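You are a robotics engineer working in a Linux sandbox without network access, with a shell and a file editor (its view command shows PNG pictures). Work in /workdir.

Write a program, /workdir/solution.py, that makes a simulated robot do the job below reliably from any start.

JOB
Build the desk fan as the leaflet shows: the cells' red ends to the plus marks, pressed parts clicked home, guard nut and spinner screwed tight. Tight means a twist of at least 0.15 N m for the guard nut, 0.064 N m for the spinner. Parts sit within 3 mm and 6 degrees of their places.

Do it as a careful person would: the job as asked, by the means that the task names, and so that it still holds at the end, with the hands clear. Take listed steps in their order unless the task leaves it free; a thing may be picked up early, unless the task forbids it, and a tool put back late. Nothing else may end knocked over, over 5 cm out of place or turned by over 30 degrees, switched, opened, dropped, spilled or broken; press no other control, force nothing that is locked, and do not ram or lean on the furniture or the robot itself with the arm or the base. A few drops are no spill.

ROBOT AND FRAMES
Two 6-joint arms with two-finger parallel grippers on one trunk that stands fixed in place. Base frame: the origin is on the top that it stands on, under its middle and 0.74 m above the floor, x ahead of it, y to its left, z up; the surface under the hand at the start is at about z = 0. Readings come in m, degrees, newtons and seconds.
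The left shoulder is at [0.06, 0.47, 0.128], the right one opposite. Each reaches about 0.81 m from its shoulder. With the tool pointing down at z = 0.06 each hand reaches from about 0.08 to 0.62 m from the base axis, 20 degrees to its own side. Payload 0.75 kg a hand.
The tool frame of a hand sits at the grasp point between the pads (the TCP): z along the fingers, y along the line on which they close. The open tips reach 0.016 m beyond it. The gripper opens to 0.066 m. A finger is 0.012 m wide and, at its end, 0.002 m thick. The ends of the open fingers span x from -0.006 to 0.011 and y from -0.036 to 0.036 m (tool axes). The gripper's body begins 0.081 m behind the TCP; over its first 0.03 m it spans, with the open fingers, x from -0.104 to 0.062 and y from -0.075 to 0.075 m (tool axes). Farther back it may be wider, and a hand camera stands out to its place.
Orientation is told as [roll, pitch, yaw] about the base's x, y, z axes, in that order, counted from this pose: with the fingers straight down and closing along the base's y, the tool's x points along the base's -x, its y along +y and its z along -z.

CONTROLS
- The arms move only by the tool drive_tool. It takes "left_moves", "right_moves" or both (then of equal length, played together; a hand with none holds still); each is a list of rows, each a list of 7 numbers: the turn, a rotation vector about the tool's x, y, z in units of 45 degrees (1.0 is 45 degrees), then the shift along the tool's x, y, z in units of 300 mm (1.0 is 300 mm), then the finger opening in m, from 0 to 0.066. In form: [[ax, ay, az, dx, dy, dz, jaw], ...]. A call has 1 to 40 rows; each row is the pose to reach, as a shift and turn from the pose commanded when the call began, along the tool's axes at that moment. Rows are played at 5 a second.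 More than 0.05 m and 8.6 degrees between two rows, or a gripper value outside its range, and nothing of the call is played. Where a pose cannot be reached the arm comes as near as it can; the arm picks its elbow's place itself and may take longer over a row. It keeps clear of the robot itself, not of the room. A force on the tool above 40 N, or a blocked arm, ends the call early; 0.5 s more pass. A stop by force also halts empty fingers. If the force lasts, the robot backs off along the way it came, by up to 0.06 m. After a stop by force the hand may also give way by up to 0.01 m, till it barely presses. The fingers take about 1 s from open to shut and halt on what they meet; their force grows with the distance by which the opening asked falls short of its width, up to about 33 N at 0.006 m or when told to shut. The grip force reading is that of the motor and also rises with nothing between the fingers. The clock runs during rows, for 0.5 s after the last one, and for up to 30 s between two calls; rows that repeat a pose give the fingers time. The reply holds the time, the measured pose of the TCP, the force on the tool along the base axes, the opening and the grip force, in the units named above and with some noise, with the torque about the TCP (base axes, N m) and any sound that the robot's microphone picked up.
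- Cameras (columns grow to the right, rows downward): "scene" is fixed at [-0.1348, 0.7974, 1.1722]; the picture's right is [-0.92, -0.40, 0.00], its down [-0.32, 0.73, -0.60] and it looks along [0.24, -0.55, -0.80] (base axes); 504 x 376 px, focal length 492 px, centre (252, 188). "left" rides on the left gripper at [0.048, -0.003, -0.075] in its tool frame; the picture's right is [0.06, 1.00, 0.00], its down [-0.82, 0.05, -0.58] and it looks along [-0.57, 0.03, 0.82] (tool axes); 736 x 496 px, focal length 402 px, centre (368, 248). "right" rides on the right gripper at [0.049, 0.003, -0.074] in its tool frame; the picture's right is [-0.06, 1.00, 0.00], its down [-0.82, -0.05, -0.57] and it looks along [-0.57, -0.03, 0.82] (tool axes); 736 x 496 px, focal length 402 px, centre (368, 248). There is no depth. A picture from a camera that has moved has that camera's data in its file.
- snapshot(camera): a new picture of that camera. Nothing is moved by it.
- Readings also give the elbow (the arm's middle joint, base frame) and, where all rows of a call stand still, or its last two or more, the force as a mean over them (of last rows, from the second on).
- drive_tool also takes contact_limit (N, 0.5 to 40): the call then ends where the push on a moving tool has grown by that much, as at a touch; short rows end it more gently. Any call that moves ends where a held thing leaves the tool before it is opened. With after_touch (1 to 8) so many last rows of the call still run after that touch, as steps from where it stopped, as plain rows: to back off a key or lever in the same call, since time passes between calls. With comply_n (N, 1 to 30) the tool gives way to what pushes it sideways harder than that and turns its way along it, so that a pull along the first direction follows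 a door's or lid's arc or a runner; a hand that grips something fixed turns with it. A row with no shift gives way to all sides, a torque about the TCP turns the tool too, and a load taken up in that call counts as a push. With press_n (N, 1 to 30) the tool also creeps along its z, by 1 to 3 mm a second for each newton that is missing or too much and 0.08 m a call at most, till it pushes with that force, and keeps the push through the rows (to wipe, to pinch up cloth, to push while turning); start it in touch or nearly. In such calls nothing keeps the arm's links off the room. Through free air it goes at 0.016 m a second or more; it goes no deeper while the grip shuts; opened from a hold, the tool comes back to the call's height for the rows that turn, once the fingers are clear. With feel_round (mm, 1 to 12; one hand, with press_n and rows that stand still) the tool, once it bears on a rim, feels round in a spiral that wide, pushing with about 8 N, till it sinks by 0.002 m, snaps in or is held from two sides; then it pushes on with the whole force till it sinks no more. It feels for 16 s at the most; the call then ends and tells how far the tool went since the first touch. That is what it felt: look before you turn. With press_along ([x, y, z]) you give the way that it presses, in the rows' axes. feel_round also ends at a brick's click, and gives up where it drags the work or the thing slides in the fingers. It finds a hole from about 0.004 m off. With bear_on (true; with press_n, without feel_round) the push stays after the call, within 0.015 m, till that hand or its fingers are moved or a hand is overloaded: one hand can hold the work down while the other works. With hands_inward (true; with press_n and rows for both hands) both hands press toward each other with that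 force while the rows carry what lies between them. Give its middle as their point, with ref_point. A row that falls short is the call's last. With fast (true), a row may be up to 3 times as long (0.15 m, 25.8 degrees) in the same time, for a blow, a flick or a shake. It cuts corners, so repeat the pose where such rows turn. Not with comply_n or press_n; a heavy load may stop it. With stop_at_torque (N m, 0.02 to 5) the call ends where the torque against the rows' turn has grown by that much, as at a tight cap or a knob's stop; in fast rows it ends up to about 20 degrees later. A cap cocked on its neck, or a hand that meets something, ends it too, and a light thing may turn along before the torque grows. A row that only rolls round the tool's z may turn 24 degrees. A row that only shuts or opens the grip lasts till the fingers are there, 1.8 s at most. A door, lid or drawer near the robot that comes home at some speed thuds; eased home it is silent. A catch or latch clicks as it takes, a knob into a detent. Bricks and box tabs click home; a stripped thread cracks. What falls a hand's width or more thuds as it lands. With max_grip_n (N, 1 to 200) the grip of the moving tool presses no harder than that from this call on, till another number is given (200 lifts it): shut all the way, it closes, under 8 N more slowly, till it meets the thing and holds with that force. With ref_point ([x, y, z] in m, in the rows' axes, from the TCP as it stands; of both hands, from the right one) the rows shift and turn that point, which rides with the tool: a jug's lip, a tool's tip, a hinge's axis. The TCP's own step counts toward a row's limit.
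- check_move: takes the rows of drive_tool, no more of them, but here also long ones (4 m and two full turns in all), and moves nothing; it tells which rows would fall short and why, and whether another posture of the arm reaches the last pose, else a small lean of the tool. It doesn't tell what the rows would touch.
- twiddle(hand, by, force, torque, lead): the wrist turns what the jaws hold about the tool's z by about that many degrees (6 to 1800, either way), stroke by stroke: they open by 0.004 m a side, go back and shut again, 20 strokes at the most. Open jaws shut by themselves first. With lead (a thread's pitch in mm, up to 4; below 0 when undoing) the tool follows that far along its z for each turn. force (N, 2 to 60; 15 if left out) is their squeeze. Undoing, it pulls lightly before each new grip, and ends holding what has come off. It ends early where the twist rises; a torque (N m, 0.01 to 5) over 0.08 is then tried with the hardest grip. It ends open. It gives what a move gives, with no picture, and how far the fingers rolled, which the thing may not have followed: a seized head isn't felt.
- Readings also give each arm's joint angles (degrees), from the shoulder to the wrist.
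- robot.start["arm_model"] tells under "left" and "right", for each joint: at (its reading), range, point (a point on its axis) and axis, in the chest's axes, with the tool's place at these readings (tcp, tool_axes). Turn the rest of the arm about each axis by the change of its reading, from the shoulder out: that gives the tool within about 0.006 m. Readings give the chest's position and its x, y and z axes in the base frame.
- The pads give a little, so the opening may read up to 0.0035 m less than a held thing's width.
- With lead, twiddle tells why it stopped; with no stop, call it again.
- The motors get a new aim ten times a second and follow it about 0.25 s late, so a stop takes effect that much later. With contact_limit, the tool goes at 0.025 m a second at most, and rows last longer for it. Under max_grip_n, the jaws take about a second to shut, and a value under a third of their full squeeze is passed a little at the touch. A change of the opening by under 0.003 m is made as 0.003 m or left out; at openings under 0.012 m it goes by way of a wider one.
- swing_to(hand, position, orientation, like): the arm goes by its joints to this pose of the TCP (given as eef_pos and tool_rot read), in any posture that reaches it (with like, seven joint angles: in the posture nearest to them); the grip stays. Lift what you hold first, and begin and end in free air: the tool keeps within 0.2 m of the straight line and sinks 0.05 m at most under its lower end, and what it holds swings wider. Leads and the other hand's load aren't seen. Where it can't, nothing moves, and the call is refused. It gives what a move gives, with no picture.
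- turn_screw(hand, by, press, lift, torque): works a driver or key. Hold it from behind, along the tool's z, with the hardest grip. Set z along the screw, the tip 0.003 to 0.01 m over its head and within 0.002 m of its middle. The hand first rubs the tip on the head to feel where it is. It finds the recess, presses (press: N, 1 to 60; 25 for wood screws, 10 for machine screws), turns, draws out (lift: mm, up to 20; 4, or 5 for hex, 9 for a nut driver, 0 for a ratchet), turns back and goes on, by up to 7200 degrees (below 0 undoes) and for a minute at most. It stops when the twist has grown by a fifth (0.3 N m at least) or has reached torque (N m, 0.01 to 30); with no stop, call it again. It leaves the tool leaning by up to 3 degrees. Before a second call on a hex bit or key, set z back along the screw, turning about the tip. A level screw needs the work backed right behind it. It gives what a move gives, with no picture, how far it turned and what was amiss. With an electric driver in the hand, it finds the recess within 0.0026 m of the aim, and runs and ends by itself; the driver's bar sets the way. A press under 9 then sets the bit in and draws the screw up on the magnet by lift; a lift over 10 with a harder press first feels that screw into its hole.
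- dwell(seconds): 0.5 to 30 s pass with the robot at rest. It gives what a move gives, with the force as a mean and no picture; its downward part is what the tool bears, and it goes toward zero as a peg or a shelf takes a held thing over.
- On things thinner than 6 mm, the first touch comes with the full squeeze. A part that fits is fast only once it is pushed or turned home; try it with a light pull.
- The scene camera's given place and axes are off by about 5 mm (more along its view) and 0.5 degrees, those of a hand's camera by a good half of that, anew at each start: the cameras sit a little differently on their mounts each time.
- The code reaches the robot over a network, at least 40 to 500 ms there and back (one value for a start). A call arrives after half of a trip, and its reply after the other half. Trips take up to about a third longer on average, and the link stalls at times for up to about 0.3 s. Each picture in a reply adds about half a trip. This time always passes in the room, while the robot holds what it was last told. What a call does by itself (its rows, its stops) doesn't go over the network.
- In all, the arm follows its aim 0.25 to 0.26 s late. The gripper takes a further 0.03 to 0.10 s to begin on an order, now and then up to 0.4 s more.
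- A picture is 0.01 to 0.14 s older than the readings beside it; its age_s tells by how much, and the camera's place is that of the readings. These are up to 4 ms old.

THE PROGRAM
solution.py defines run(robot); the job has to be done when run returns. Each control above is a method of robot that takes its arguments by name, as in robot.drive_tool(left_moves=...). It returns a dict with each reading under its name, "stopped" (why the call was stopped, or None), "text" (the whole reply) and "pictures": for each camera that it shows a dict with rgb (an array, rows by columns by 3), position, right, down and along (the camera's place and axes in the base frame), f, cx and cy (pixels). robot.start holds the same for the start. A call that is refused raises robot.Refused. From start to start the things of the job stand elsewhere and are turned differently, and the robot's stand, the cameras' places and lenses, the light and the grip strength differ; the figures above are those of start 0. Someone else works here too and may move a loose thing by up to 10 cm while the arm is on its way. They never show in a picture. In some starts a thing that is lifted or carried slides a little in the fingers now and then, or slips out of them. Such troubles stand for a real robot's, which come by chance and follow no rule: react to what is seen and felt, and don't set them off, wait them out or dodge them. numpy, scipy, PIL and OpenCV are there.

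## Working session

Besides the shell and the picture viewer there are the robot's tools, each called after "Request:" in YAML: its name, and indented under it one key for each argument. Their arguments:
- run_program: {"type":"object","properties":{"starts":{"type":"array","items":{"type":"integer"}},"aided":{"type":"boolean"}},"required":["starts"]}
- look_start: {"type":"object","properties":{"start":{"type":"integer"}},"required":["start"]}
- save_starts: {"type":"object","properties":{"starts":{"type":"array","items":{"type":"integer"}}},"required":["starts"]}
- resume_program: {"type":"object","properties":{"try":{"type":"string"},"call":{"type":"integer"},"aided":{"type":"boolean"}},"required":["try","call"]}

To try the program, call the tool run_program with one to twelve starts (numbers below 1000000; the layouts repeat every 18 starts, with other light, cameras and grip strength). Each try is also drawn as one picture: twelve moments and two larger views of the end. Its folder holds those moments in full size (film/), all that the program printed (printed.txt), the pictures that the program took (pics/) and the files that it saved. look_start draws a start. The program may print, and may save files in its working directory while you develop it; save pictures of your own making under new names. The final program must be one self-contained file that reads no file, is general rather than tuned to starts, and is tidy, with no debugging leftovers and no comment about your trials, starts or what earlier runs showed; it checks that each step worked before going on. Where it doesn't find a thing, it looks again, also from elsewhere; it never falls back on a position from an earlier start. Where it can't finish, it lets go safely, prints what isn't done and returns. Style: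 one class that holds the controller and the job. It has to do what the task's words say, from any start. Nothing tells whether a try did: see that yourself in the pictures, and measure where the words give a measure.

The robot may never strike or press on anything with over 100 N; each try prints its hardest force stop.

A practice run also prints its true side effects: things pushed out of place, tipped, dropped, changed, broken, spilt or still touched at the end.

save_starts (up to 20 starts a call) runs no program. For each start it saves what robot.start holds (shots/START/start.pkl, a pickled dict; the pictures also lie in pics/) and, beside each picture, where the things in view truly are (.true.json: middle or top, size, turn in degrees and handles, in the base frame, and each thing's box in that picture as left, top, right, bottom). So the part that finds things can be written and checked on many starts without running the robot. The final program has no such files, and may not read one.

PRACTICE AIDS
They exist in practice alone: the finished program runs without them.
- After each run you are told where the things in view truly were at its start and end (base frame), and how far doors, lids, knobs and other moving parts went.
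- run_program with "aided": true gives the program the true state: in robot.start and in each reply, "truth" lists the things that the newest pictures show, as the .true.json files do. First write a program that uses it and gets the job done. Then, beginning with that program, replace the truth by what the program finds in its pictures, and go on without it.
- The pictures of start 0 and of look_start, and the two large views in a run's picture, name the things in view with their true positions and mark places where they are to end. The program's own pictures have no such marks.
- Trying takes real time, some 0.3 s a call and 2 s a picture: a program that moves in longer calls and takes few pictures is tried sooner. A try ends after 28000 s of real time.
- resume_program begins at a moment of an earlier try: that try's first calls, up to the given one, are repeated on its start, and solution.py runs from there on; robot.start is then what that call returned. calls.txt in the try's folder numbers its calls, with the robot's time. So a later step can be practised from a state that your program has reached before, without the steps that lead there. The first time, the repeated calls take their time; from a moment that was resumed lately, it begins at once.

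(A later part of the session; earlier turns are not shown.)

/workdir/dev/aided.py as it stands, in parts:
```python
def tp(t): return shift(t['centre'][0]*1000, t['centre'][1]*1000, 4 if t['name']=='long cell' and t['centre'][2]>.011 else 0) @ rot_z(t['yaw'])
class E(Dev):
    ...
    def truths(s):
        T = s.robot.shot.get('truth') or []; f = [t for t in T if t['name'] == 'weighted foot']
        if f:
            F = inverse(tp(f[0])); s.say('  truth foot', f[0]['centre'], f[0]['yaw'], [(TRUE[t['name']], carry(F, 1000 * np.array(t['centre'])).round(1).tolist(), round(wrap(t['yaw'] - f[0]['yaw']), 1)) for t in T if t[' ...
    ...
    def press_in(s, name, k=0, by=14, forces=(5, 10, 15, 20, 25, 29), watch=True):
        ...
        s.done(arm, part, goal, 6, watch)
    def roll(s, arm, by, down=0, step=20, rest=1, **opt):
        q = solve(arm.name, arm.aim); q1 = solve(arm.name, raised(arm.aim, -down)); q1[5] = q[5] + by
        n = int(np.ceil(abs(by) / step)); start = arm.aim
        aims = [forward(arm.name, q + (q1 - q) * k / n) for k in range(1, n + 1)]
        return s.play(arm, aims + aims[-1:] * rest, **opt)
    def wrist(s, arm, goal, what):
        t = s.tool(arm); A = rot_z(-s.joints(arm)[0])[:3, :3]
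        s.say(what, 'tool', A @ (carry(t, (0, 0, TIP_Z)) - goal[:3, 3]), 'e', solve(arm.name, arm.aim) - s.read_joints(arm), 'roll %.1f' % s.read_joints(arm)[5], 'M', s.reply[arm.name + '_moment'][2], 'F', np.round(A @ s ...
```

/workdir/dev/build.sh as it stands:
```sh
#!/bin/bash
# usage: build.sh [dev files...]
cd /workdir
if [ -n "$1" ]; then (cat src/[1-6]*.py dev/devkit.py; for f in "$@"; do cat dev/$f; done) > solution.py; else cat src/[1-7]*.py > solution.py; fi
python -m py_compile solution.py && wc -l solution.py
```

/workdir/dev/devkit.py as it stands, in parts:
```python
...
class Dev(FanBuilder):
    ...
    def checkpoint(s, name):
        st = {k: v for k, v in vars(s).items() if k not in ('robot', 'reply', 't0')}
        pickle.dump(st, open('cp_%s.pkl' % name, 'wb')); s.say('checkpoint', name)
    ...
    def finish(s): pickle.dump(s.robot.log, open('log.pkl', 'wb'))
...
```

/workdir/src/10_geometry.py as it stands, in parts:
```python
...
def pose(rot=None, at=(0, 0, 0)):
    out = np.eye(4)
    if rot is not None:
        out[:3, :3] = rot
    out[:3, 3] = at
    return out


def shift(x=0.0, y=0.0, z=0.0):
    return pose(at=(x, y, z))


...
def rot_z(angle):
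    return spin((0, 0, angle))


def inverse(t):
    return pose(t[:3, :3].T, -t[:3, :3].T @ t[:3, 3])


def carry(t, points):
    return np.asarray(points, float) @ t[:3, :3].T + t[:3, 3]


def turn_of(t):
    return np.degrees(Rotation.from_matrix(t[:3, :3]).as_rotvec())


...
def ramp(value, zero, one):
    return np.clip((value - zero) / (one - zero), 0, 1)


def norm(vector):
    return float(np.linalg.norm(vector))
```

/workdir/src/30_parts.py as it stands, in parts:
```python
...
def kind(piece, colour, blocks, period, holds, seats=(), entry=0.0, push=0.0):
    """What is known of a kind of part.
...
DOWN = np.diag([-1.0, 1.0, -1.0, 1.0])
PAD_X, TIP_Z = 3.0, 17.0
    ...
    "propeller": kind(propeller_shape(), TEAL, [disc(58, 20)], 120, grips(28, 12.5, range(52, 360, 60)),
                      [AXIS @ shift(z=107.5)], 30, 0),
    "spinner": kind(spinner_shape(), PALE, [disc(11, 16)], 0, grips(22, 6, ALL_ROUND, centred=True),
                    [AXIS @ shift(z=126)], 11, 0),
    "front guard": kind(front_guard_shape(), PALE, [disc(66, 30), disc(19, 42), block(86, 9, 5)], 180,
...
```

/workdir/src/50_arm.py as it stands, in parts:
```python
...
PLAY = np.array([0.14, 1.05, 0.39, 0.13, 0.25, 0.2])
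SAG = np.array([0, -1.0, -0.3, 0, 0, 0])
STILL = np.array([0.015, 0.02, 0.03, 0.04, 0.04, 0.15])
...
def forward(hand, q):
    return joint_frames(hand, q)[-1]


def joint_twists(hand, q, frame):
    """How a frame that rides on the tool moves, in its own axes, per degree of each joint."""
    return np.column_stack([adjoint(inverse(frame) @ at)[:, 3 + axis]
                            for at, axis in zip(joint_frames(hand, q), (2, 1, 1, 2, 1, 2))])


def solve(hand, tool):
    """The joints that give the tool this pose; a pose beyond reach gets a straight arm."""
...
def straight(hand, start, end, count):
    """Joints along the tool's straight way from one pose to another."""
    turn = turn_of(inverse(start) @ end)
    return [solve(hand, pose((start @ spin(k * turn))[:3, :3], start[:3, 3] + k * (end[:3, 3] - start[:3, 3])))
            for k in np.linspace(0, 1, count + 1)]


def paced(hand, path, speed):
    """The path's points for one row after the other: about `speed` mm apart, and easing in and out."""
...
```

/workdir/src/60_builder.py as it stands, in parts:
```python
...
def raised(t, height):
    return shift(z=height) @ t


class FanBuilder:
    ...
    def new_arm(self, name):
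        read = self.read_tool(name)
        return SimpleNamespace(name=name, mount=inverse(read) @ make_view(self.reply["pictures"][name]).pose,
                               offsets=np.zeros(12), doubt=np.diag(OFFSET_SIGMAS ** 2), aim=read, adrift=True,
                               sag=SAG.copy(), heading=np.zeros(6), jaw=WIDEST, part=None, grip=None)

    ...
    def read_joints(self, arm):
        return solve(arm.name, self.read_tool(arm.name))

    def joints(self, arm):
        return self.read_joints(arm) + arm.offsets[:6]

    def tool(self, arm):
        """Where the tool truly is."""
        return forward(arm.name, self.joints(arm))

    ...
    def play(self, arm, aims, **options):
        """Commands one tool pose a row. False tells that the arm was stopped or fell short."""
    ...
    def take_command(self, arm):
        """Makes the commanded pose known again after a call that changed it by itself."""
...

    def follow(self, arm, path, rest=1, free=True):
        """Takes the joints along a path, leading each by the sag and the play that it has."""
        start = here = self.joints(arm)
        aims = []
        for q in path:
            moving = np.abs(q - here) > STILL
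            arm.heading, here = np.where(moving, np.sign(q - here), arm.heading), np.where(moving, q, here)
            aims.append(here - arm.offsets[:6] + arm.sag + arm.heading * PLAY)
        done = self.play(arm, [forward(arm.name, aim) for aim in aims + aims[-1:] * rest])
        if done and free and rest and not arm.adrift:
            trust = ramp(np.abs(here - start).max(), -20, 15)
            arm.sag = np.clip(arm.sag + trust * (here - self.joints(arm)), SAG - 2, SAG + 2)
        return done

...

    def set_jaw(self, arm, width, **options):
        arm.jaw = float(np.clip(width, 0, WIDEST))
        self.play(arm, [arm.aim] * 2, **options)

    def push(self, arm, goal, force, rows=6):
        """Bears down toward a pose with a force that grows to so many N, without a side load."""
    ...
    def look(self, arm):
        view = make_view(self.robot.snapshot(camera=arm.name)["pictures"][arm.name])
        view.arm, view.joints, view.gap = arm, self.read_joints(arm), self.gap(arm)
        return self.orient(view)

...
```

```bash
cd /workdir
python - <<'E'
p='src/60_builder.py'; s=open(p).read()
a=s.index('    def follow('); b=s.index('    def set_jaw(')
s=s[:a]+'''    def follow(self, arm, path, rest=2, free=True):
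        """Takes the joints along a path, leading each by its sag and its play, and rests them there."""
        start = here = self.joints(arm)
        heading, aims = np.zeros(6), []
        for q in path:
            moving = np.abs(q - here) > STILL
            heading, here = np.where(moving, np.sign(q - here), heading), np.where(moving, q, here)
            aims.append(here - arm.offsets[:6] + arm.sag + heading * PLAY)
        if rest:
            aims += aims[-1:] * (rest - 1) + [aims[-1] - heading * PLAY * (0, 1, 1, 0, 0, 0)]
        done = self.play(arm, [forward(arm.name, aim) for aim in aims])
        if done and free and rest and not arm.adrift:
            trust = ramp(np.abs(here - start).max(), -20, 15)
            arm.sag = np.clip(arm.sag + trust * (here - self.joints(arm)), SAG - 2, SAG + 2)
        return done

    def glide(self, arm, goal, speed=12, rest=2, free=True):
        """Takes the tool straight to a pose."""
        start = self.tool(arm)
        count = 1 + int(norm(goal[:3, 3] - start[:3, 3]) / 15 + norm(turn_of(inverse(start) @ goal)) / 10)
        return self.follow(arm, paced(arm.name, straight(arm.name, start, goal, count), speed), rest, free)

    def sink(self, arm, goal, within=0.5, deep=1.0):
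        """Comes down on a pose in ever shorter steps, and trims what is left with the waist and the wrist."""
        for _ in range(9):
            tips = shift(*carry(self.tool(arm), (0, 0, TIP_Z)))
            miss = tips[:3, 3] - carry(goal, (0, 0, TIP_Z))
            if abs(miss[2]) > deep:
                self.glide(arm, raised(goal, 6 if miss[2] > 10 else 2.5 if miss[2] > 4 else 0.3 if miss[2] > 0 else 1))
            elif norm(miss[:2]) > within:
                q = self.joints(arm)
                q[[0, 4]] -= 0.8 * np.linalg.solve(joint_twists(arm.name, q, tips)[:2, [0, 4]], miss[:2])
                self.follow(arm, [q])
            else:
                return True
        return False

    def roll(self, arm, by, pace=24, **options):
        """Turns the wrist alone."""
        count = int(np.ceil(abs(by) / pace))
        aims = [arm.aim @ rot_z(by * k / count) for k in range(1, count + 1)]
        return self.play(arm, aims + aims[-1:] * 3, fast=pace > 8, **options)

'''+s[b:]
s=s.replace(" heading=np.zeros(6),","")
open(p,'w').write(s)
p='dev/aided.py'; s=open(p).read()
a=s.index('    def roll('); b=s.index('    def wrist(')
s=s[:a]+s[b:]
open(p,'w').write(s)
E
cat > dev/e3.py <<'E'
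def run(robot):
    s = E(robot, '018_start2/cp_spinner_on')
    try:
        arm = s.arms[1]; part = arm.part; goal = shift(*carry(s.tool(arm) @ arm.grip, (0, 0, 0))[:2], 126)
        def at(h, roll):
            t = raised(goal, h + 6) @ DOWN @ shift(z=-TIP_Z)
            return t @ rot_z(roll - solve(arm.name, t)[5])
        s.wrist(arm, goal, 'start'); h = 7
        s.roll(arm, 140 - s.read_joints(arm)[5], 12); s.wrist(arm, goal, 'turn'); s.look(arm); s.truths()
        for k in range(8):
            s.push(arm, s.tool(arm), 0, 2); s.set_jaw(arm, 29)
            s.follow(arm, [s.joints(arm)], free=False)
            s.roll(arm, -140 - s.read_joints(arm)[5]); s.wrist(arm, goal, 'back')
            s.sink(arm, at(h, -140)); s.wrist(arm, goal, 'centred')
            s.set_jaw(arm, 0); s.push(arm, s.tool(arm), 6, 2); s.wrist(arm, goal, 'shut'); s.checkpoint('stroke%d' % k)
            ok = s.roll(arm, 280, 8, stop_at_torque=0.04); s.wrist(arm, goal, 'turn'); s.look(arm); s.truths()
            if not ok:
                s.take_command(arm); s.push(arm, s.tool(arm), 6, 2)
                for j in range(5): s.roll(arm, 2); s.wrist(arm, goal, 'snug')
                s.look(arm); s.truths()
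                if s.reply['right_moment'][2] > .12: break
            h = s.tool(arm)[2, 3] - at(0, 0)[2, 3]
        s.checkpoint('tight')
    finally: s.finish()
E
dev/build.sh aided.py e3.py
```

```text
1376 solution.py
```

Request:
resume_program:
  try: "018_start2"
  call: 409
  aided: true

```text
start 2: the program ran to its end; ended at 888 s after 116 calls; force stops 0; side effects: df spinner is still touched; picture: runs/019_start2/film.png
truly, at the start (base frame, m): weighted foot middle [0.243, 0.025, 0.017], turned 66.0 degrees; back guard middle [0.415, 0.205, 0.022], turned -90.0 degrees; three-blade propeller middle [0.542, 0.433, 0.01], turned 103.0 degrees; front guard middle [0.398, -0.169, 0.021], turned -87.0 degrees; long cell middle [0.21, 0.385, 0.009], turned 10.0 degrees; long cell middle [0.341, 0.364, 0.009], turned 178.0 degrees; battery lid middle [0.125, 0.17, 0.009], turned 4.0 degrees; speed knob middle [0.445, 0.352, 0.007], turned -139.0 degrees; yoke middle [0.426, 0.071, 0.029], turned 157.0 degrees; motor pod middle [0.338, -0.326, 0.044], turned 0.0 degrees; guard nut middle [0.392, -0.402, 0.006], turned 171.0 degrees; spinner middle [0.529, -0.3, 0.008], turned 127.0 degrees; centre cap middle [0.523, -0.403, 0.005], turned 89.0 degrees; long cell rest middle [0.275, 0.155, 0.004], turned -90.0 degrees; desk fan leaflet middle [0.589, 0.02, 0.133], turned -90.0 degrees; yoke rest middle [0.275, -0.115, 0.006], turned -90.0 degrees
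truly, at the end (base frame, m): weighted foot middle [0.236, 0.037, 0.017], turned 145.0 degrees; back guard middle [0.217, 0.01, 0.114], turned 145.0 degrees; three-blade propeller middle [0.222, 0.011, 0.119], turned -65.0 degrees; front guard middle [0.398, -0.169, 0.021], turned -87.0 degrees; long cell middle [0.21, 0.385, 0.009], turned 10.0 degrees; long cell middle [0.341, 0.364, 0.009], turned 178.0 degrees; battery lid middle [0.125, 0.17, 0.009], turned 4.0 degrees; speed knob middle [0.445, 0.352, 0.007], turned -139.0 degrees; yoke middle [0.218, 0.01, 0.05], turned 145.0 degrees; motor pod middle [0.218, 0.01, 0.092], turned -35.0 degrees; guard nut middle [0.218, 0.01, 0.101], turned -161.0 degrees; spinner middle [0.218, 0.01, 0.137], turned -179.0 degrees; rim clip middle [0.2, -0.215, 0.007], turned -107.0 degrees; centre cap middle [0.523, -0.403, 0.005], turned 89.0 degrees; long cell rest middle [0.275, 0.155, 0.004], turned -90.0 degrees; scent pad middle [0.31, 0.53, 0.005], turned -90.0 degrees
```

```bash
cd /workdir; cut -c1-360 runs/019_start2/dev.txt | sed "s/('back guard[^)]*), //;s/('yoke[^)]*), //;s/('pod[^)]*), //;s/('nut[^)]*), //;s/ e \[[^]]*\]//;s/ gap.*//" | cut -c1-170 | grep -v "back tool"
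```

```text
[1 t638 r1] start tool [ 0.1   0.14 12.78] roll -2.3 M 0.0 F [-3.8 -0.8  5.3]
[2 t642 r5] turn tool [-0.86 -0.22 12.51] roll 139.6 M 0.07 F [-10.5  -0.1   1.9]
[3 t642 r6]   truth foot [0.236, 0.037, 0.017] 145.0 [('propeller', [-2.9, 28.5, 119.0], 151.0), ('spinner', [-0.7, 32.4, 142.0], -110.0)]
[12 t655 r12] centred tool [ 0.35  0.24 12.54] roll -139.5 M 0.04 F [ 8.2 -0.7  1. ]
[14 t658 r15] shut tool [-0.08 -0.34 12.52] roll -139.6 M 0.04 F [-4.5  0.1  8.5]
[14 t658 r15] checkpoint stroke0
[15 t673 r31] turn tool [-0.4   0.6  11.72] roll 140.3 M 0.04 F [ 8.1 -0.7 14. ]
[16 t673 r32]   truth foot [0.236, 0.037, 0.017] 145.0 [('propeller', [-3.4, 29.3, 119.0], 151.0), ('spinner', [-0.7, 32.4, 141.0], -29.0)]
[21 t682 r37] centred tool [-0.35  0.2  10.82] roll -139.7 M -0.07 F [3.5 0.7 0.2]
[23 t685 r39] shut tool [ 0.03  0.1  10.72] roll -139.6 M 0.0 F [12.3 -0.4 17.7]
[23 t685 r39] checkpoint stroke1
[24 t700 r56] turn tool [-0.44  0.3  10.13] roll 140.0 M 0.05 F [10.2  0.2 15.1]
[25 t700 r57]   truth foot [0.236, 0.037, 0.017] 145.0 [('propeller', [-3.4, 29.3, 119.0], 151.0), ('spinner', [0.1, 33.0, 140.0], 48.0)]
[32 t712 r62] centred tool [-0.01 -0.22  9.78] roll -139.8 M -0.04 F [15.8  0.8  5.6]
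[34 t714 r65] shut tool [-0.17 -0.3   9.65] roll -139.8 M 0.02 F [ 3.7  0.4 11.6]
[34 t714 r65] checkpoint stroke2
[35 t728 r81] turn tool [-0.03  0.73  8.68] roll 140.0 M 0.05 F [-0.4  0.1  8.8]
[36 t728 r82]   truth foot [0.236, 0.037, 0.017] 145.0 [('propeller', [-3.4, 29.3, 119.0], 151.0), ('spinner', [-0.7, 32.4, 140.0], 128.0)]
[45 t742 r89] centred tool [-0.34 -0.29  8.59] roll -139.4 M -0.04 F [8.1 0.3 2.2]
[47 t745 r92] shut tool [-0.53 -0.35  8.49] roll -139.5 M 0.02 F [ 5.7  0.1 11.3]
[47 t745 r92] checkpoint stroke3
[48 t758 r107] turn tool [-0.32  0.76  7.38] roll 140.2 M 0.05 F [-4.7 -0.1  5.2]
[49 t758 r108]   truth foot [0.236, 0.037, 0.017] 145.0 [('propeller', [-3.4, 29.3, 119.0], 151.0), ('spinner', [-1.3, 33.3, 139.0], -151.0)]
[62 t776 r117] centred tool [ 0.21 -0.67  6.49] roll -139.6 M 0.01 F [10.1 -0.9  0.8]
[64 t779 r119] shut tool [ 0.08 -0.65  6.46] roll -139.4 M -0.01 F [11.8  0.8 16. ]
[64 t779 r119] checkpoint stroke4
[65 t793 r136] turn tool [-0.31  0.68  5.65] roll 140.3 M 0.01 F [12.8  0.2 15. ]
[66 t793 r137]   truth foot [0.236, 0.037, 0.017] 145.0 [('propeller', [-3.4, 29.3, 119.0], 151.0), ('spinner', [-0.7, 32.4, 139.0], -69.0)]
[79 t811 r146] centred tool [ 0.53 -0.55  7.38] roll -139.9 M -0.03 F [-3.9  0.3 -2.5]
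[81 t814 r149] shut tool [ 0.33 -0.64  7.32] roll -140.0 M 0.02 F [-2.7  0.1  8.5]
[81 t814 r149] checkpoint stroke5
[82 t829 r169] turn tool [0.03 0.84 6.52] roll 139.8 M 0.1 F [-3.6  0.4  7.7]
[83 t829 r169]   truth foot [0.236, 0.037, 0.017] 145.0 [('propeller', [-3.4, 29.3, 119.0], 150.0), ('spinner', [-1.3, 33.3, 138.0], 9.0)]
[93 t844 r177] centred tool [ 0.24 -0.23  6.43] roll -139.2 M -0.03 F [9.  1.1 2. ]
[95 t846 r179] shut tool [-0.31 -0.31  6.17] roll -139.4 M 0.0 F [16.4  0.5 18. ]
[95 t846 r179] checkpoint stroke6
[96 t862 r197] turn tool [-0.73  0.53  5.19] roll 140.1 M 0.05 F [-7.4  0.5  5.3]
[97 t862 r198]   truth foot [0.236, 0.037, 0.017] 145.0 [('propeller', [-2.6, 29.9, 119.0], 150.0), ('spinner', [-0.5, 33.8, 137.0], 87.0)]
[104 t873 r204] centred tool [-0.28 -0.31  5.97] roll -139.6 M 0.02 F [-5.  -0.4 -2.3]
[106 t875 r206] shut tool [-0.29 -0.65  5.96] roll -139.7 M 0.03 F [-13.5   0.3   3.9]
[106 t875 r206] checkpoint stroke7
   #107 drive_tool {'stopped': 'stopped in row 6 (right hand): the torque grew by the amount asked; the commanded pose is now the measured one', 'stopped in row 6 (right 
[107 t878 r210] turn tool [-0.46 -0.9   5.76] roll -96.5 M -0.14 F [3.  0.8 2.9]
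[108 t878 r211]   truth foot [0.236, 0.037, 0.017] 145.0 [('propeller', [-3.4, 29.3, 119.0], 150.0), ('spinner', [-0.7, 32.4, 137.0], 44.0)]
[111 t882 r215] snug tool [-0.56 -0.95  5.7 ] roll -95.5 M 0.17 F [-7.1 -0.1  8. ]
[112 t884 r217] snug tool [-0.49 -0.84  5.59] roll -93.6 M 0.12 F [14.9  1.1 19.2]
[113 t885 r218] snug tool [-0.62 -0.92  5.58] roll -91.3 M 0.08 F [ 0.  -0.1 15. ]
[114 t886 r220] snug tool [-0.61 -0.89  5.58] roll -89.4 M 0.13 F [-12.2  -0.5   6.4]
[115 t888 r221] snug tool [-0.6  -0.87  5.49] roll -87.6 M 0.15 F [ 8.7  1.1 18.7]
[116 t888 r222]   truth foot [0.236, 0.037, 0.017] 145.0 [('propeller', [-3.4, 29.3, 119.0], 150.0), ('spinner', [-0.7, 32.4, 137.0], 36.0)]
[116 t888 r222] checkpoint tight
```

```bash
cd /workdir
sed -i 's/\[AXIS @ shift(z=126)\], 11/[AXIS @ shift(z=128.8)], 8/; s/z=107.5)\], 30/z=109)], 28/' src/30_parts.py
cat > dev/e3.py <<'E'
def run(robot):
    s = E(robot, '019_start2/cp_tight')
    try:
        arm = s.arms[1]; part = arm.part; goal = shift(*carry(s.tool(arm) @ arm.grip, (0, 0, 0))[:2], 128.8)
        for j in range(12):
            s.roll(arm, 4); s.wrist(arm, goal, 'snug')
            if j % 3 == 2: s.look(arm); s.truths()
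        true = tp([t for t in s.robot.shot['truth'] if t['name'] == 'weighted foot'][0])
        for p in s.parts:
            if p.state == 'fitted':
                if p.parent is not None: p.seat[2, 3] = p.kind.seats[0][2, 3]
                p.pose = true @ p.seat
        s.done(arm, part, goal, 8, False)
        s.press_in('front guard', forces=(3, 6), watch=False)
        s.press_in('clip', 0, forces=(4, 7, 10, 13, 16), watch=False)
        s.press_in('clip', 1, forces=(4, 7, 10, 13, 16), watch=False)
        s.press_in('cap', forces=(4, 8, 12, 16, 20, 24), watch=False)
    finally: s.finish()
E
dev/build.sh aided.py e3.py
```

```text
1370 solution.py
```

Request:
resume_program:
  try: "019_start2"
  call: 525
  aided: true

```text
start 2: the program ran to its end; ended at 1141 s after 189 calls; force stops 0; side effects: none; picture: runs/020_start2/film.png
truly, at the start (base frame, m): weighted foot middle [0.243, 0.025, 0.017], turned 66.0 degrees; back guard middle [0.415, 0.205, 0.022], turned -90.0 degrees; three-blade propeller middle [0.542, 0.433, 0.01], turned 103.0 degrees; front guard middle [0.398, -0.169, 0.021], turned -87.0 degrees; long cell middle [0.21, 0.385, 0.009], turned 10.0 degrees; long cell middle [0.341, 0.364, 0.009], turned 178.0 degrees; battery lid middle [0.125, 0.17, 0.009], turned 4.0 degrees; speed knob middle [0.445, 0.352, 0.007], turned -139.0 degrees; yoke middle [0.426, 0.071, 0.029], turned 157.0 degrees; motor pod middle [0.338, -0.326, 0.044], turned 0.0 degrees; guard nut middle [0.392, -0.402, 0.006], turned 171.0 degrees; spinner middle [0.529, -0.3, 0.008], turned 127.0 degrees; centre cap middle [0.523, -0.403, 0.005], turned 89.0 degrees; long cell rest middle [0.275, 0.155, 0.004], turned -90.0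 degrees; desk fan leaflet middle [0.589, 0.02, 0.133], turned -90.0 degrees; yoke rest middle [0.275, -0.115, 0.006], turned -90.0 degrees
truly, at the end (base frame, m): weighted foot middle [0.236, 0.037, 0.017], turned 145.0 degrees; back guard middle [0.217, 0.01, 0.116], turned 145.0 degrees; three-blade propeller middle [0.222, 0.011, 0.12], turned -65.0 degrees; front guard middle [0.218, 0.01, 0.146], turned -35.0 degrees; long cell middle [0.21, 0.385, 0.009], turned 10.0 degrees; long cell middle [0.341, 0.364, 0.009], turned 178.0 degrees; battery lid middle [0.125, 0.17, 0.009], turned 4.0 degrees; speed knob middle [0.445, 0.352, 0.007], turned -139.0 degrees; yoke middle [0.217, 0.01, 0.05], turned 145.0 degrees; motor pod middle [0.218, 0.009, 0.093], turned -35.0 degrees; guard nut middle [0.218, 0.009, 0.102], turned -161.0 degrees; rim clip middle [0.154, 0.054, 0.137], turned -73.0 degrees; rim clip middle [0.281, -0.034, 0.137], turned -14.0 degrees; centre cap middle [0.218, 0.01, 0.166], turned 165.0 degrees; scent pad middle [0.31, 0.53, 0.005], turned -90.0 degrees; scent cap middle [0.365, 0.565, 0.007], turned -90.0 degrees
```

```bash
cd /workdir; cut -c1-560 runs/020_start2/dev.txt | sed "s/('back guard[^)]*), //;s/('yoke[^)]*), //;s/('pod[^)]*), //;s/('nut[^)]*), //;s/('prop[^)]*), //;s/ e \[[^]]*\]//;s/ gap [0-9. ]*$//;s/back guard/bg/;s/front guard/fg/;s/propeller/pr/" | cut -c1-200 | grep -v "pick \|checkpoint\|   held"
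```

```text
[2 t890 r3] snug tool [-0.26  0.07  2.6 ] roll -83.8 M 0.14 F [ 4.2  0.  14.9]
[3 t892 r5] snug tool [-0.29  0.17  2.6 ] roll -80.3 M 0.3 F [ 1.8 -0.3 13. ]
[4 t893 r6] snug tool [-0.49  0.11  2.3 ] roll -76.4 M 0.35 F [ 5.3  0.5 16. ]
[5 t893 r7]   truth foot [0.236, 0.037, 0.017] 145.0 [('spinner', [-0.7, 32.4, 137.0], 30.0)]
[6 t895 r9] snug tool [-0.59  0.08  2.1 ] roll -72.5 M 0.27 F [-10.6   0.2   5.7]
[7 t896 r11] snug tool [-0.82  0.11  1.8 ] roll -68.2 M 0.32 F [-8.9 -0.3  7.9]
[8 t898 r12] snug tool [-0.97 -0.13  1.61] roll -64.3 M 0.29 F [ 0.5  0.1 12.2]
[9 t898 r13]   truth foot [0.236, 0.037, 0.017] 145.0 [('spinner', [-0.7, 32.4, 137.0], 30.0)]
[10 t899 r15] snug tool [-1.43 -0.48  1.31] roll -60.4 M 0.32 F [-15.1  -1.3   5.1]
[11 t900 r17] snug tool [-2.11 -1.19  1.73] roll -55.9 M 0.19 F [-14.3  -1.1   6.4]
[12 t902 r18] snug tool [-2.52 -1.65  1.32] roll -51.9 M 0.23 F [ 1.1 -1.8 15.9]
[13 t902 r19]   truth foot [0.236, 0.037, 0.017] 145.0 [('spinner', [-0.7, 32.4, 137.0], 30.0)]
[14 t904 r21] snug tool [-2.95 -1.82  1.2 ] roll -48.1 M 0.25 F [-3.1 -1.8 12.3]
[15 t905 r23] snug tool [-4.   -2.32  1.23] roll -43.7 M 0.22 F [-10.9  -2.   10.2]
   #16 drive_tool {'heard': 'pop'}
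[16 t906 r25] snug tool [-4.09 -2.35  1.22] roll -40.8 M 0.44 F [-2.3 -2.3 15.4]
[17 t906 r25]   truth foot [0.236, 0.037, 0.017] 145.0 [('spinner', [-0.7, 32.4, 137.0], 29.0)]
   #19 drive_tool {'heard': 'snap'}
[21 t911 r30]   after foot 0.46/350 bg 0.82/350 pr 0.21/350 yoke 0.48/81 pod 0.30/73 nut 0.30/115 spinner 0.87/185 rel [   0.89   -0.45    1.9    -0.27   -0.16 -145.3 ]
[21 t911 r30]   truth foot [0.236, 0.037, 0.017] 145.0 [('spinner', [0.1, 33.0, 137.0], 30.0)]
[21 t911 r30] --- fg right 57.8
[33 t927 r39] gap 36.4 32.6 miss [ 0.09  0.43 -0.45  0.12  0.08  0.06] moved [-0.51 -1.02 -0.29  0.1  -0.3   0.11]
[35 t929 r41] held 0.9 500 [ 0.72  0.02 -0.31  0.12  0.28  0.11] gap 36.4 [3.6, 4.7, -2.9]
[37 t934 r46]   fan foot 0.39/303 bg 0.75/350 pr 0.14/228 yoke 0.70/20 pod 0.40/35 nut 0.31/84 spinner 0.60/15 [-0.12  0.29  0.    0.    0.    0.06]
[44 t942 r53]   fan foot 0.38/289 bg 0.76/350 pr 0.09/222 yoke 0.75/20 pod 0.41/34 nut 0.34/85 spinner 0.00/0 [-0.08  0.08  0.    0.    0.    0.02]
[52 t952 r60] lined up off [-0.08 -0.36 15.43] [-0.22  0.09 -0.2 ] F [13.4  1.   3.9]
[53 t953 r61] in 12 off [-0.25  0.15  9.27] [0.06 0.25 0.16] F [-7.5  0.2 -6. ]
[54 t954 r62] in 9 off [0.73 0.11 7.84] [ 0.09 -0.02 -0.07] F [4.3 0.1 0.2]
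[55 t956 r63] in 6 off [0.26 0.05 3.26] [-0.    0.18 -0.1 ] F [ 9.5 -0.2  2.2]
[56 t957 r64] in 3 off [ 0.4  -0.07  0.66] [ 0.08  0.11 -0.02] F [13.   0.9  3.4]
[57 t958 r65] in 0 off [ 0.36 -0.01 -0.67] [-0.05 -0.04 -0.04] F [13.  -0.2  4.6]
[58 t960 r68] push 3 off [ 0.01  0.04 -0.67] [ 0.03 -0.1  -0.05] F [4.7 0.7 8.5]
[59 t961 r72] push 6 off [-0.   -0.01 -0.67] [ 0.11 -0.17 -0.05] F [1.1 0.5 8.3]
[63 t966 r78]   after foot 0.54/350 bg 0.62/350 pr 0.05/301 fg 0.79/350 yoke 0.83/24 pod 0.29/42 nut 0.50/80 spinner 0.00/0 rel [-1.11  0.15 -0.85 -0.03 -0.15 -0.33]
[63 t966 r78]   truth foot [0.236, 0.037, 0.017] 145.0 [('fg', [0.1, 33.0, 145.0], -180.0), ('nut', [0.1, 33.0, 101.0], 53.0)]
[63 t966 r79] --- clip right 35.0
[75 t983 r87] gap 14.0 32.8 miss [-0.16 -0.45 -0.84 -0.03 -0.1   0.08] moved [ 0.1  0.3  0.  -0.  -0.  -0.1]
[77 t985 r89] held 0.85 68 [ 0.3  -0.08 -0.66  0.37  0.28 -0.01] gap 14.0 [-0.7, -2.2, -2.3]
[79 t991 r94]   fan foot 0.43/115 bg 0.71/263 pr 0.02/46 fg 0.75/350 yoke 0.00/0 pod 0.00/0 nut 0.00/0 spinner 0.00/0 [ 0.28 -0.15  0.    0.    0.    0.  ]
[89 t1002 r103]   fan foot 0.27/99 bg 0.61/230 pr 0.04/56 fg 0.72/350 yoke 0.00/0 pod 0.00/0 nut 0.00/0 spinner 0.00/0 [-0.37  0.1   0.    0.    0.    0.05]
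[98 t1014 r110] lined up off [ 1.87  1.29 13.46] [ 0.06 -0.36 -0.06] F [ 2.3 -0.  -0.1]
[99 t1015 r111] in 8 off [ 0.39 -0.03  5.9 ] [-0.02  0.13 -0.12] F [4.9 0.1 0.2]
[100 t1016 r113] in 5 off [0.46 0.08 5.77] [-0.02 -0.09 -0.13] F [0.9 0.5 1.6]
[101 t1017 r114] in 2 off [ 0.21 -0.26  4.65] [-0.01 -0.32 -0.16] F [13.5  1.   6.5]
[102 t1019 r116] push 4 off [-0.73  0.01  0.42] [ 0.17  0.26 -0.08] F [-5.9  1.5  1.1]
   #103 drive_tool {'heard': 'snap, pop'}
[103 t1021 r119] push 7 off [-0.6   2.16 -2.47] [0.21 0.35 0.1 ] F [10.2  1.3 14.2]
[107 t1025 r127]   after foot 0.44/117 bg 0.66/216 pr 0.00/49 fg 0.72/345 yoke 0.00/0 pod 0.00/0 nut 0.00/0 spinner 0.00/0 clip 0.75/118 rel [-0.78 -0.01  0.48 -0.23  0.02  0.18]
[107 t1025 r127]   truth foot [0.236, 0.037, 0.017] 145.0 [('fg', [-0.7, 32.4, 146.0], -180.0), ('clip', [76.9, 33.1, 137.0], 142.0)]
[107 t1025 r127] --- clip right 35.0
[122 t1047 r141] gap 13.6 33.3 miss [ 0.32 -0.    0.5   0.34 -0.17 -0.22] moved [ 0.59  0.31  0.09 -0.1   0.    0.1 ]
[124 t1049 r143] held 0.86 63 [-0.13  0.02 -0.55 -0.04  0.15 -0.  ] gap 13.6 [-2.4, -8.4, -4.5]
[126 t1055 r151]   fan foot 0.99/350 bg 0.85/175 pr 0.21/149 fg 0.87/350 yoke 0.00/0 pod 0.00/0 nut 0.36/108 spinner 0.85/41 clip 0.77/93 [-0.34 -0.07  0.    0.    0.   -0.17]
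[132 t1062 r157]   fan foot 0.98/350 bg 0.72/132 pr 0.25/183 fg 0.90/350 yoke 0.00/0 pod 0.53/15 nut 0.32/119 spinner 0.77/44 clip 0.77/90 [0.32 0.28 0.   0.   0.   0.02]
[140 t1072 r163] lined up off [ 0.15 -0.48 11.54] [-0.16 -0.03 -0.  ] F [10.5  1.8  2.6]
[141 t1073 r164] in 8 off [ 0.04 -0.44  8.34] [-0.16 -0.03  0.07] F [-0.9  0.1 -1.7]
[142 t1074 r166] in 5 off [-0.62  0.02  3.57] [0.07 0.13 0.04] F [-4.2  0.6 -4.5]
[143 t1075 r167] in 2 off [-0.28  0.08  1.95] [-0.06 -0.05  0.02] F [ 9.9 -0.6  3.5]
[144 t1077 r169] push 4 off [-0.64 -0.74  0.96] [-0.13  0.16  0.02] F [-0.1 -1.1  5.6]
[145 t1078 r171] push 7 off [-1.66 -3.45 -2.24] [-0.29  0.49 -0.21] F [10.9 -1.7 12.9]
[146 t1080 r174] push 10 off [-2.97 -9.17 -6.44] [-0.46  0.71 -0.64] F [ 5.3 -4.1 11.2]
[147 t1082 r176] push 13 off [ -3.52 -13.87 -10.77] [-0.93  0.98 -1.07] F [ 7.6 -6.8 17.8]
   #148 drive_tool {'heard': 'snap'}
[148 t1083 r178] push 16 off [ -3.97 -18.8  -17.65] [-1.18  1.41 -1.52] F [ 1.4 -9.8 15.5]
[152 t1088 r184]   after foot 0.80/350 bg 0.56/264 pr 0.16/317 fg 0.83/350 yoke 0.42/12 pod 0.28/83 nut 0.41/174 spinner 0.82/45 clip 0.77/90 clip 0.81/129 rel [-0.54  0.88  0.23 -0.04 -0.11  0.2 ]
[152 t1088 r184]   truth foot [0.236, 0.037, 0.017] 145.0 [('fg', [-0.7, 32.4, 146.0], -180.0), ('spinner', [-0.7, 32.4, 138.0], 30.0), ('clip', [76.9, 33.1, 137.0], 142.0), ('clip', [-77.6, 32.3, 137
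[152 t1088 r184] --- cap right 58.0
[168 t1111 r195] gap 36.7 33.2 miss [-0.19  0.23  1.08 -0.08 -0.45 -0.12] moved [ 0.13 -0.18 -0.1  -0.   -0.    0.  ]
[170 t1113 r197] held 0.79 219 [ 0.14 -0.07 -0.83  0.2  -0.28 -0.01] gap 36.7 [1.3, -0.4, -3.1]
[172 t1119 r203]   fan foot 0.70/156 bg 0.63/276 pr 0.05/197 fg 0.80/350 yoke 0.45/78 pod 0.39/57 nut 0.34/56 spinner 0.00/0 clip 0.00/0 clip 0.87/39 [-0.58  0.1   0.    0.    0.    0.2 ]
[177 t1125 r207]   fan foot 0.78/162 bg 0.54/328 pr 0.01/196 fg 0.77/350 yoke 0.55/104 pod 0.30/86 nut 0.26/39 spinner 0.00/0 clip 0.00/0 clip 0.72/54 [ 0.28 -0.2   0.    0.    0.   -0.04]
[180 t1129 r210] lined up off [-0.2  -0.17  8.85] [-0.08 -0.14 -0.01] F [ 9.5 -0.4  1.6]
[181 t1130 r211] in 5 off [-0.42  0.15  6.39] [ 0.09 -0.   -0.02] F [4.5 0.7 1.2]
[182 t1131 r212] in 2 off [-0.35 -0.52  4.47] [-0.12  0.05 -0.03] F [-5.5 -0.3 -2.3]
[183 t1133 r215] push 4 off [-0.85 -0.11  2.2 ] [-0.07  0.27 -0.04] F [-1.6  0.2  2.4]
[184 t1134 r219] push 8 off [-1.36  0.01  1.15] [ 0.08  0.51 -0.04] F [ 3.6  1.4 10.4]
   #185 drive_tool {'heard': 'snap'}
[185 t1136 r222] push 12 off [-1.16 -0.13 -0.16] [ 0.1   0.41 -0.05] F [19.9  0.7 23.2]
[189 t1141 r228]   after foot 0.59/333 bg 0.59/350 pr 0.05/322 fg 0.79/350 yoke 0.56/94 pod 0.49/88 nut 0.39/41 spinner 0.00/0 cap 0.75/279 clip 0.00/0 clip 0.72/72 rel [ 0.39 -1.07 -0.12  0.14  0.02 
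[189 t1141 r228]   truth foot [0.236, 0.037, 0.017] 145.0 [('fg', [-0.7, 32.4, 146.0], -180.0), ('clip', [-77.6, 32.3, 137.0], -159.0), ('cap', [-0.7, 32.4, 166.0], 20.0)]
```

```bash
cd /workdir; ls src dev; wc -l src/* dev/*.py; cat dev/build.sh
```

```text
dev:
aided.py
build.sh
bundle.pkl
bundle.py
calib.pkl
crop.py
devkit.py
e1.py
e2.py
e3.py
e4.py
e5.py
footposes.pkl
lay.py
m1.png
m2.png
models.py
mont.py
nv.py
pfit.py
probe_lib.py
show.py
t1.py
t10.py
t11.py
t12.py
t13.py
t2.py
t3.py
t4.py
t5.py
t6.py
t7.py
t8.py
t9.py
vis.py

src:
10_geometry.py
20_solids.py
30_parts.py
40_vision.py
50_arm.py
60_builder.py
    95 src/10_geometry.py
   139 src/20_solids.py
   179 src/30_parts.py
   234 src/40_vision.py
   194 src/50_arm.py
   351 src/60_builder.py
   122 dev/aided.py
    46 dev/bundle.py
     6 dev/crop.py
    38 dev/devkit.py
    13 dev/e1.py
    12 dev/e2.py
    18 dev/e3.py
    15 dev/e4.py
    15 dev/e5.py
    31 dev/lay.py
    73 dev/models.py
    15 dev/mont.py
    11 dev/nv.py
    58 dev/pfit.py
    65 dev/probe_lib.py
    10 dev/show.py
    14 dev/t1.py
    17 dev/t10.py
    28 dev/t11.py
    33 dev/t12.py
    10 dev/t13.py
    10 dev/t2.py
    28 dev/t3.py
    10 dev/t4.py
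    12 dev/t5.py
    28 dev/t6.py
    13 dev/t7.py
     9 dev/t8.py
    29 dev/t9.py
    44 dev/vis.py
  2025 total
#!/bin/bash
# usage: build.sh [dev files...]
cd /workdir
if [ -n "$1" ]; then (cat src/[1-6]*.py dev/devkit.py; for f in "$@"; do cat dev/$f; done) > solution.py; else cat src/[1-7]*.py > solution.py; fi
python -m py_compile solution.py && wc -l solution.py
```

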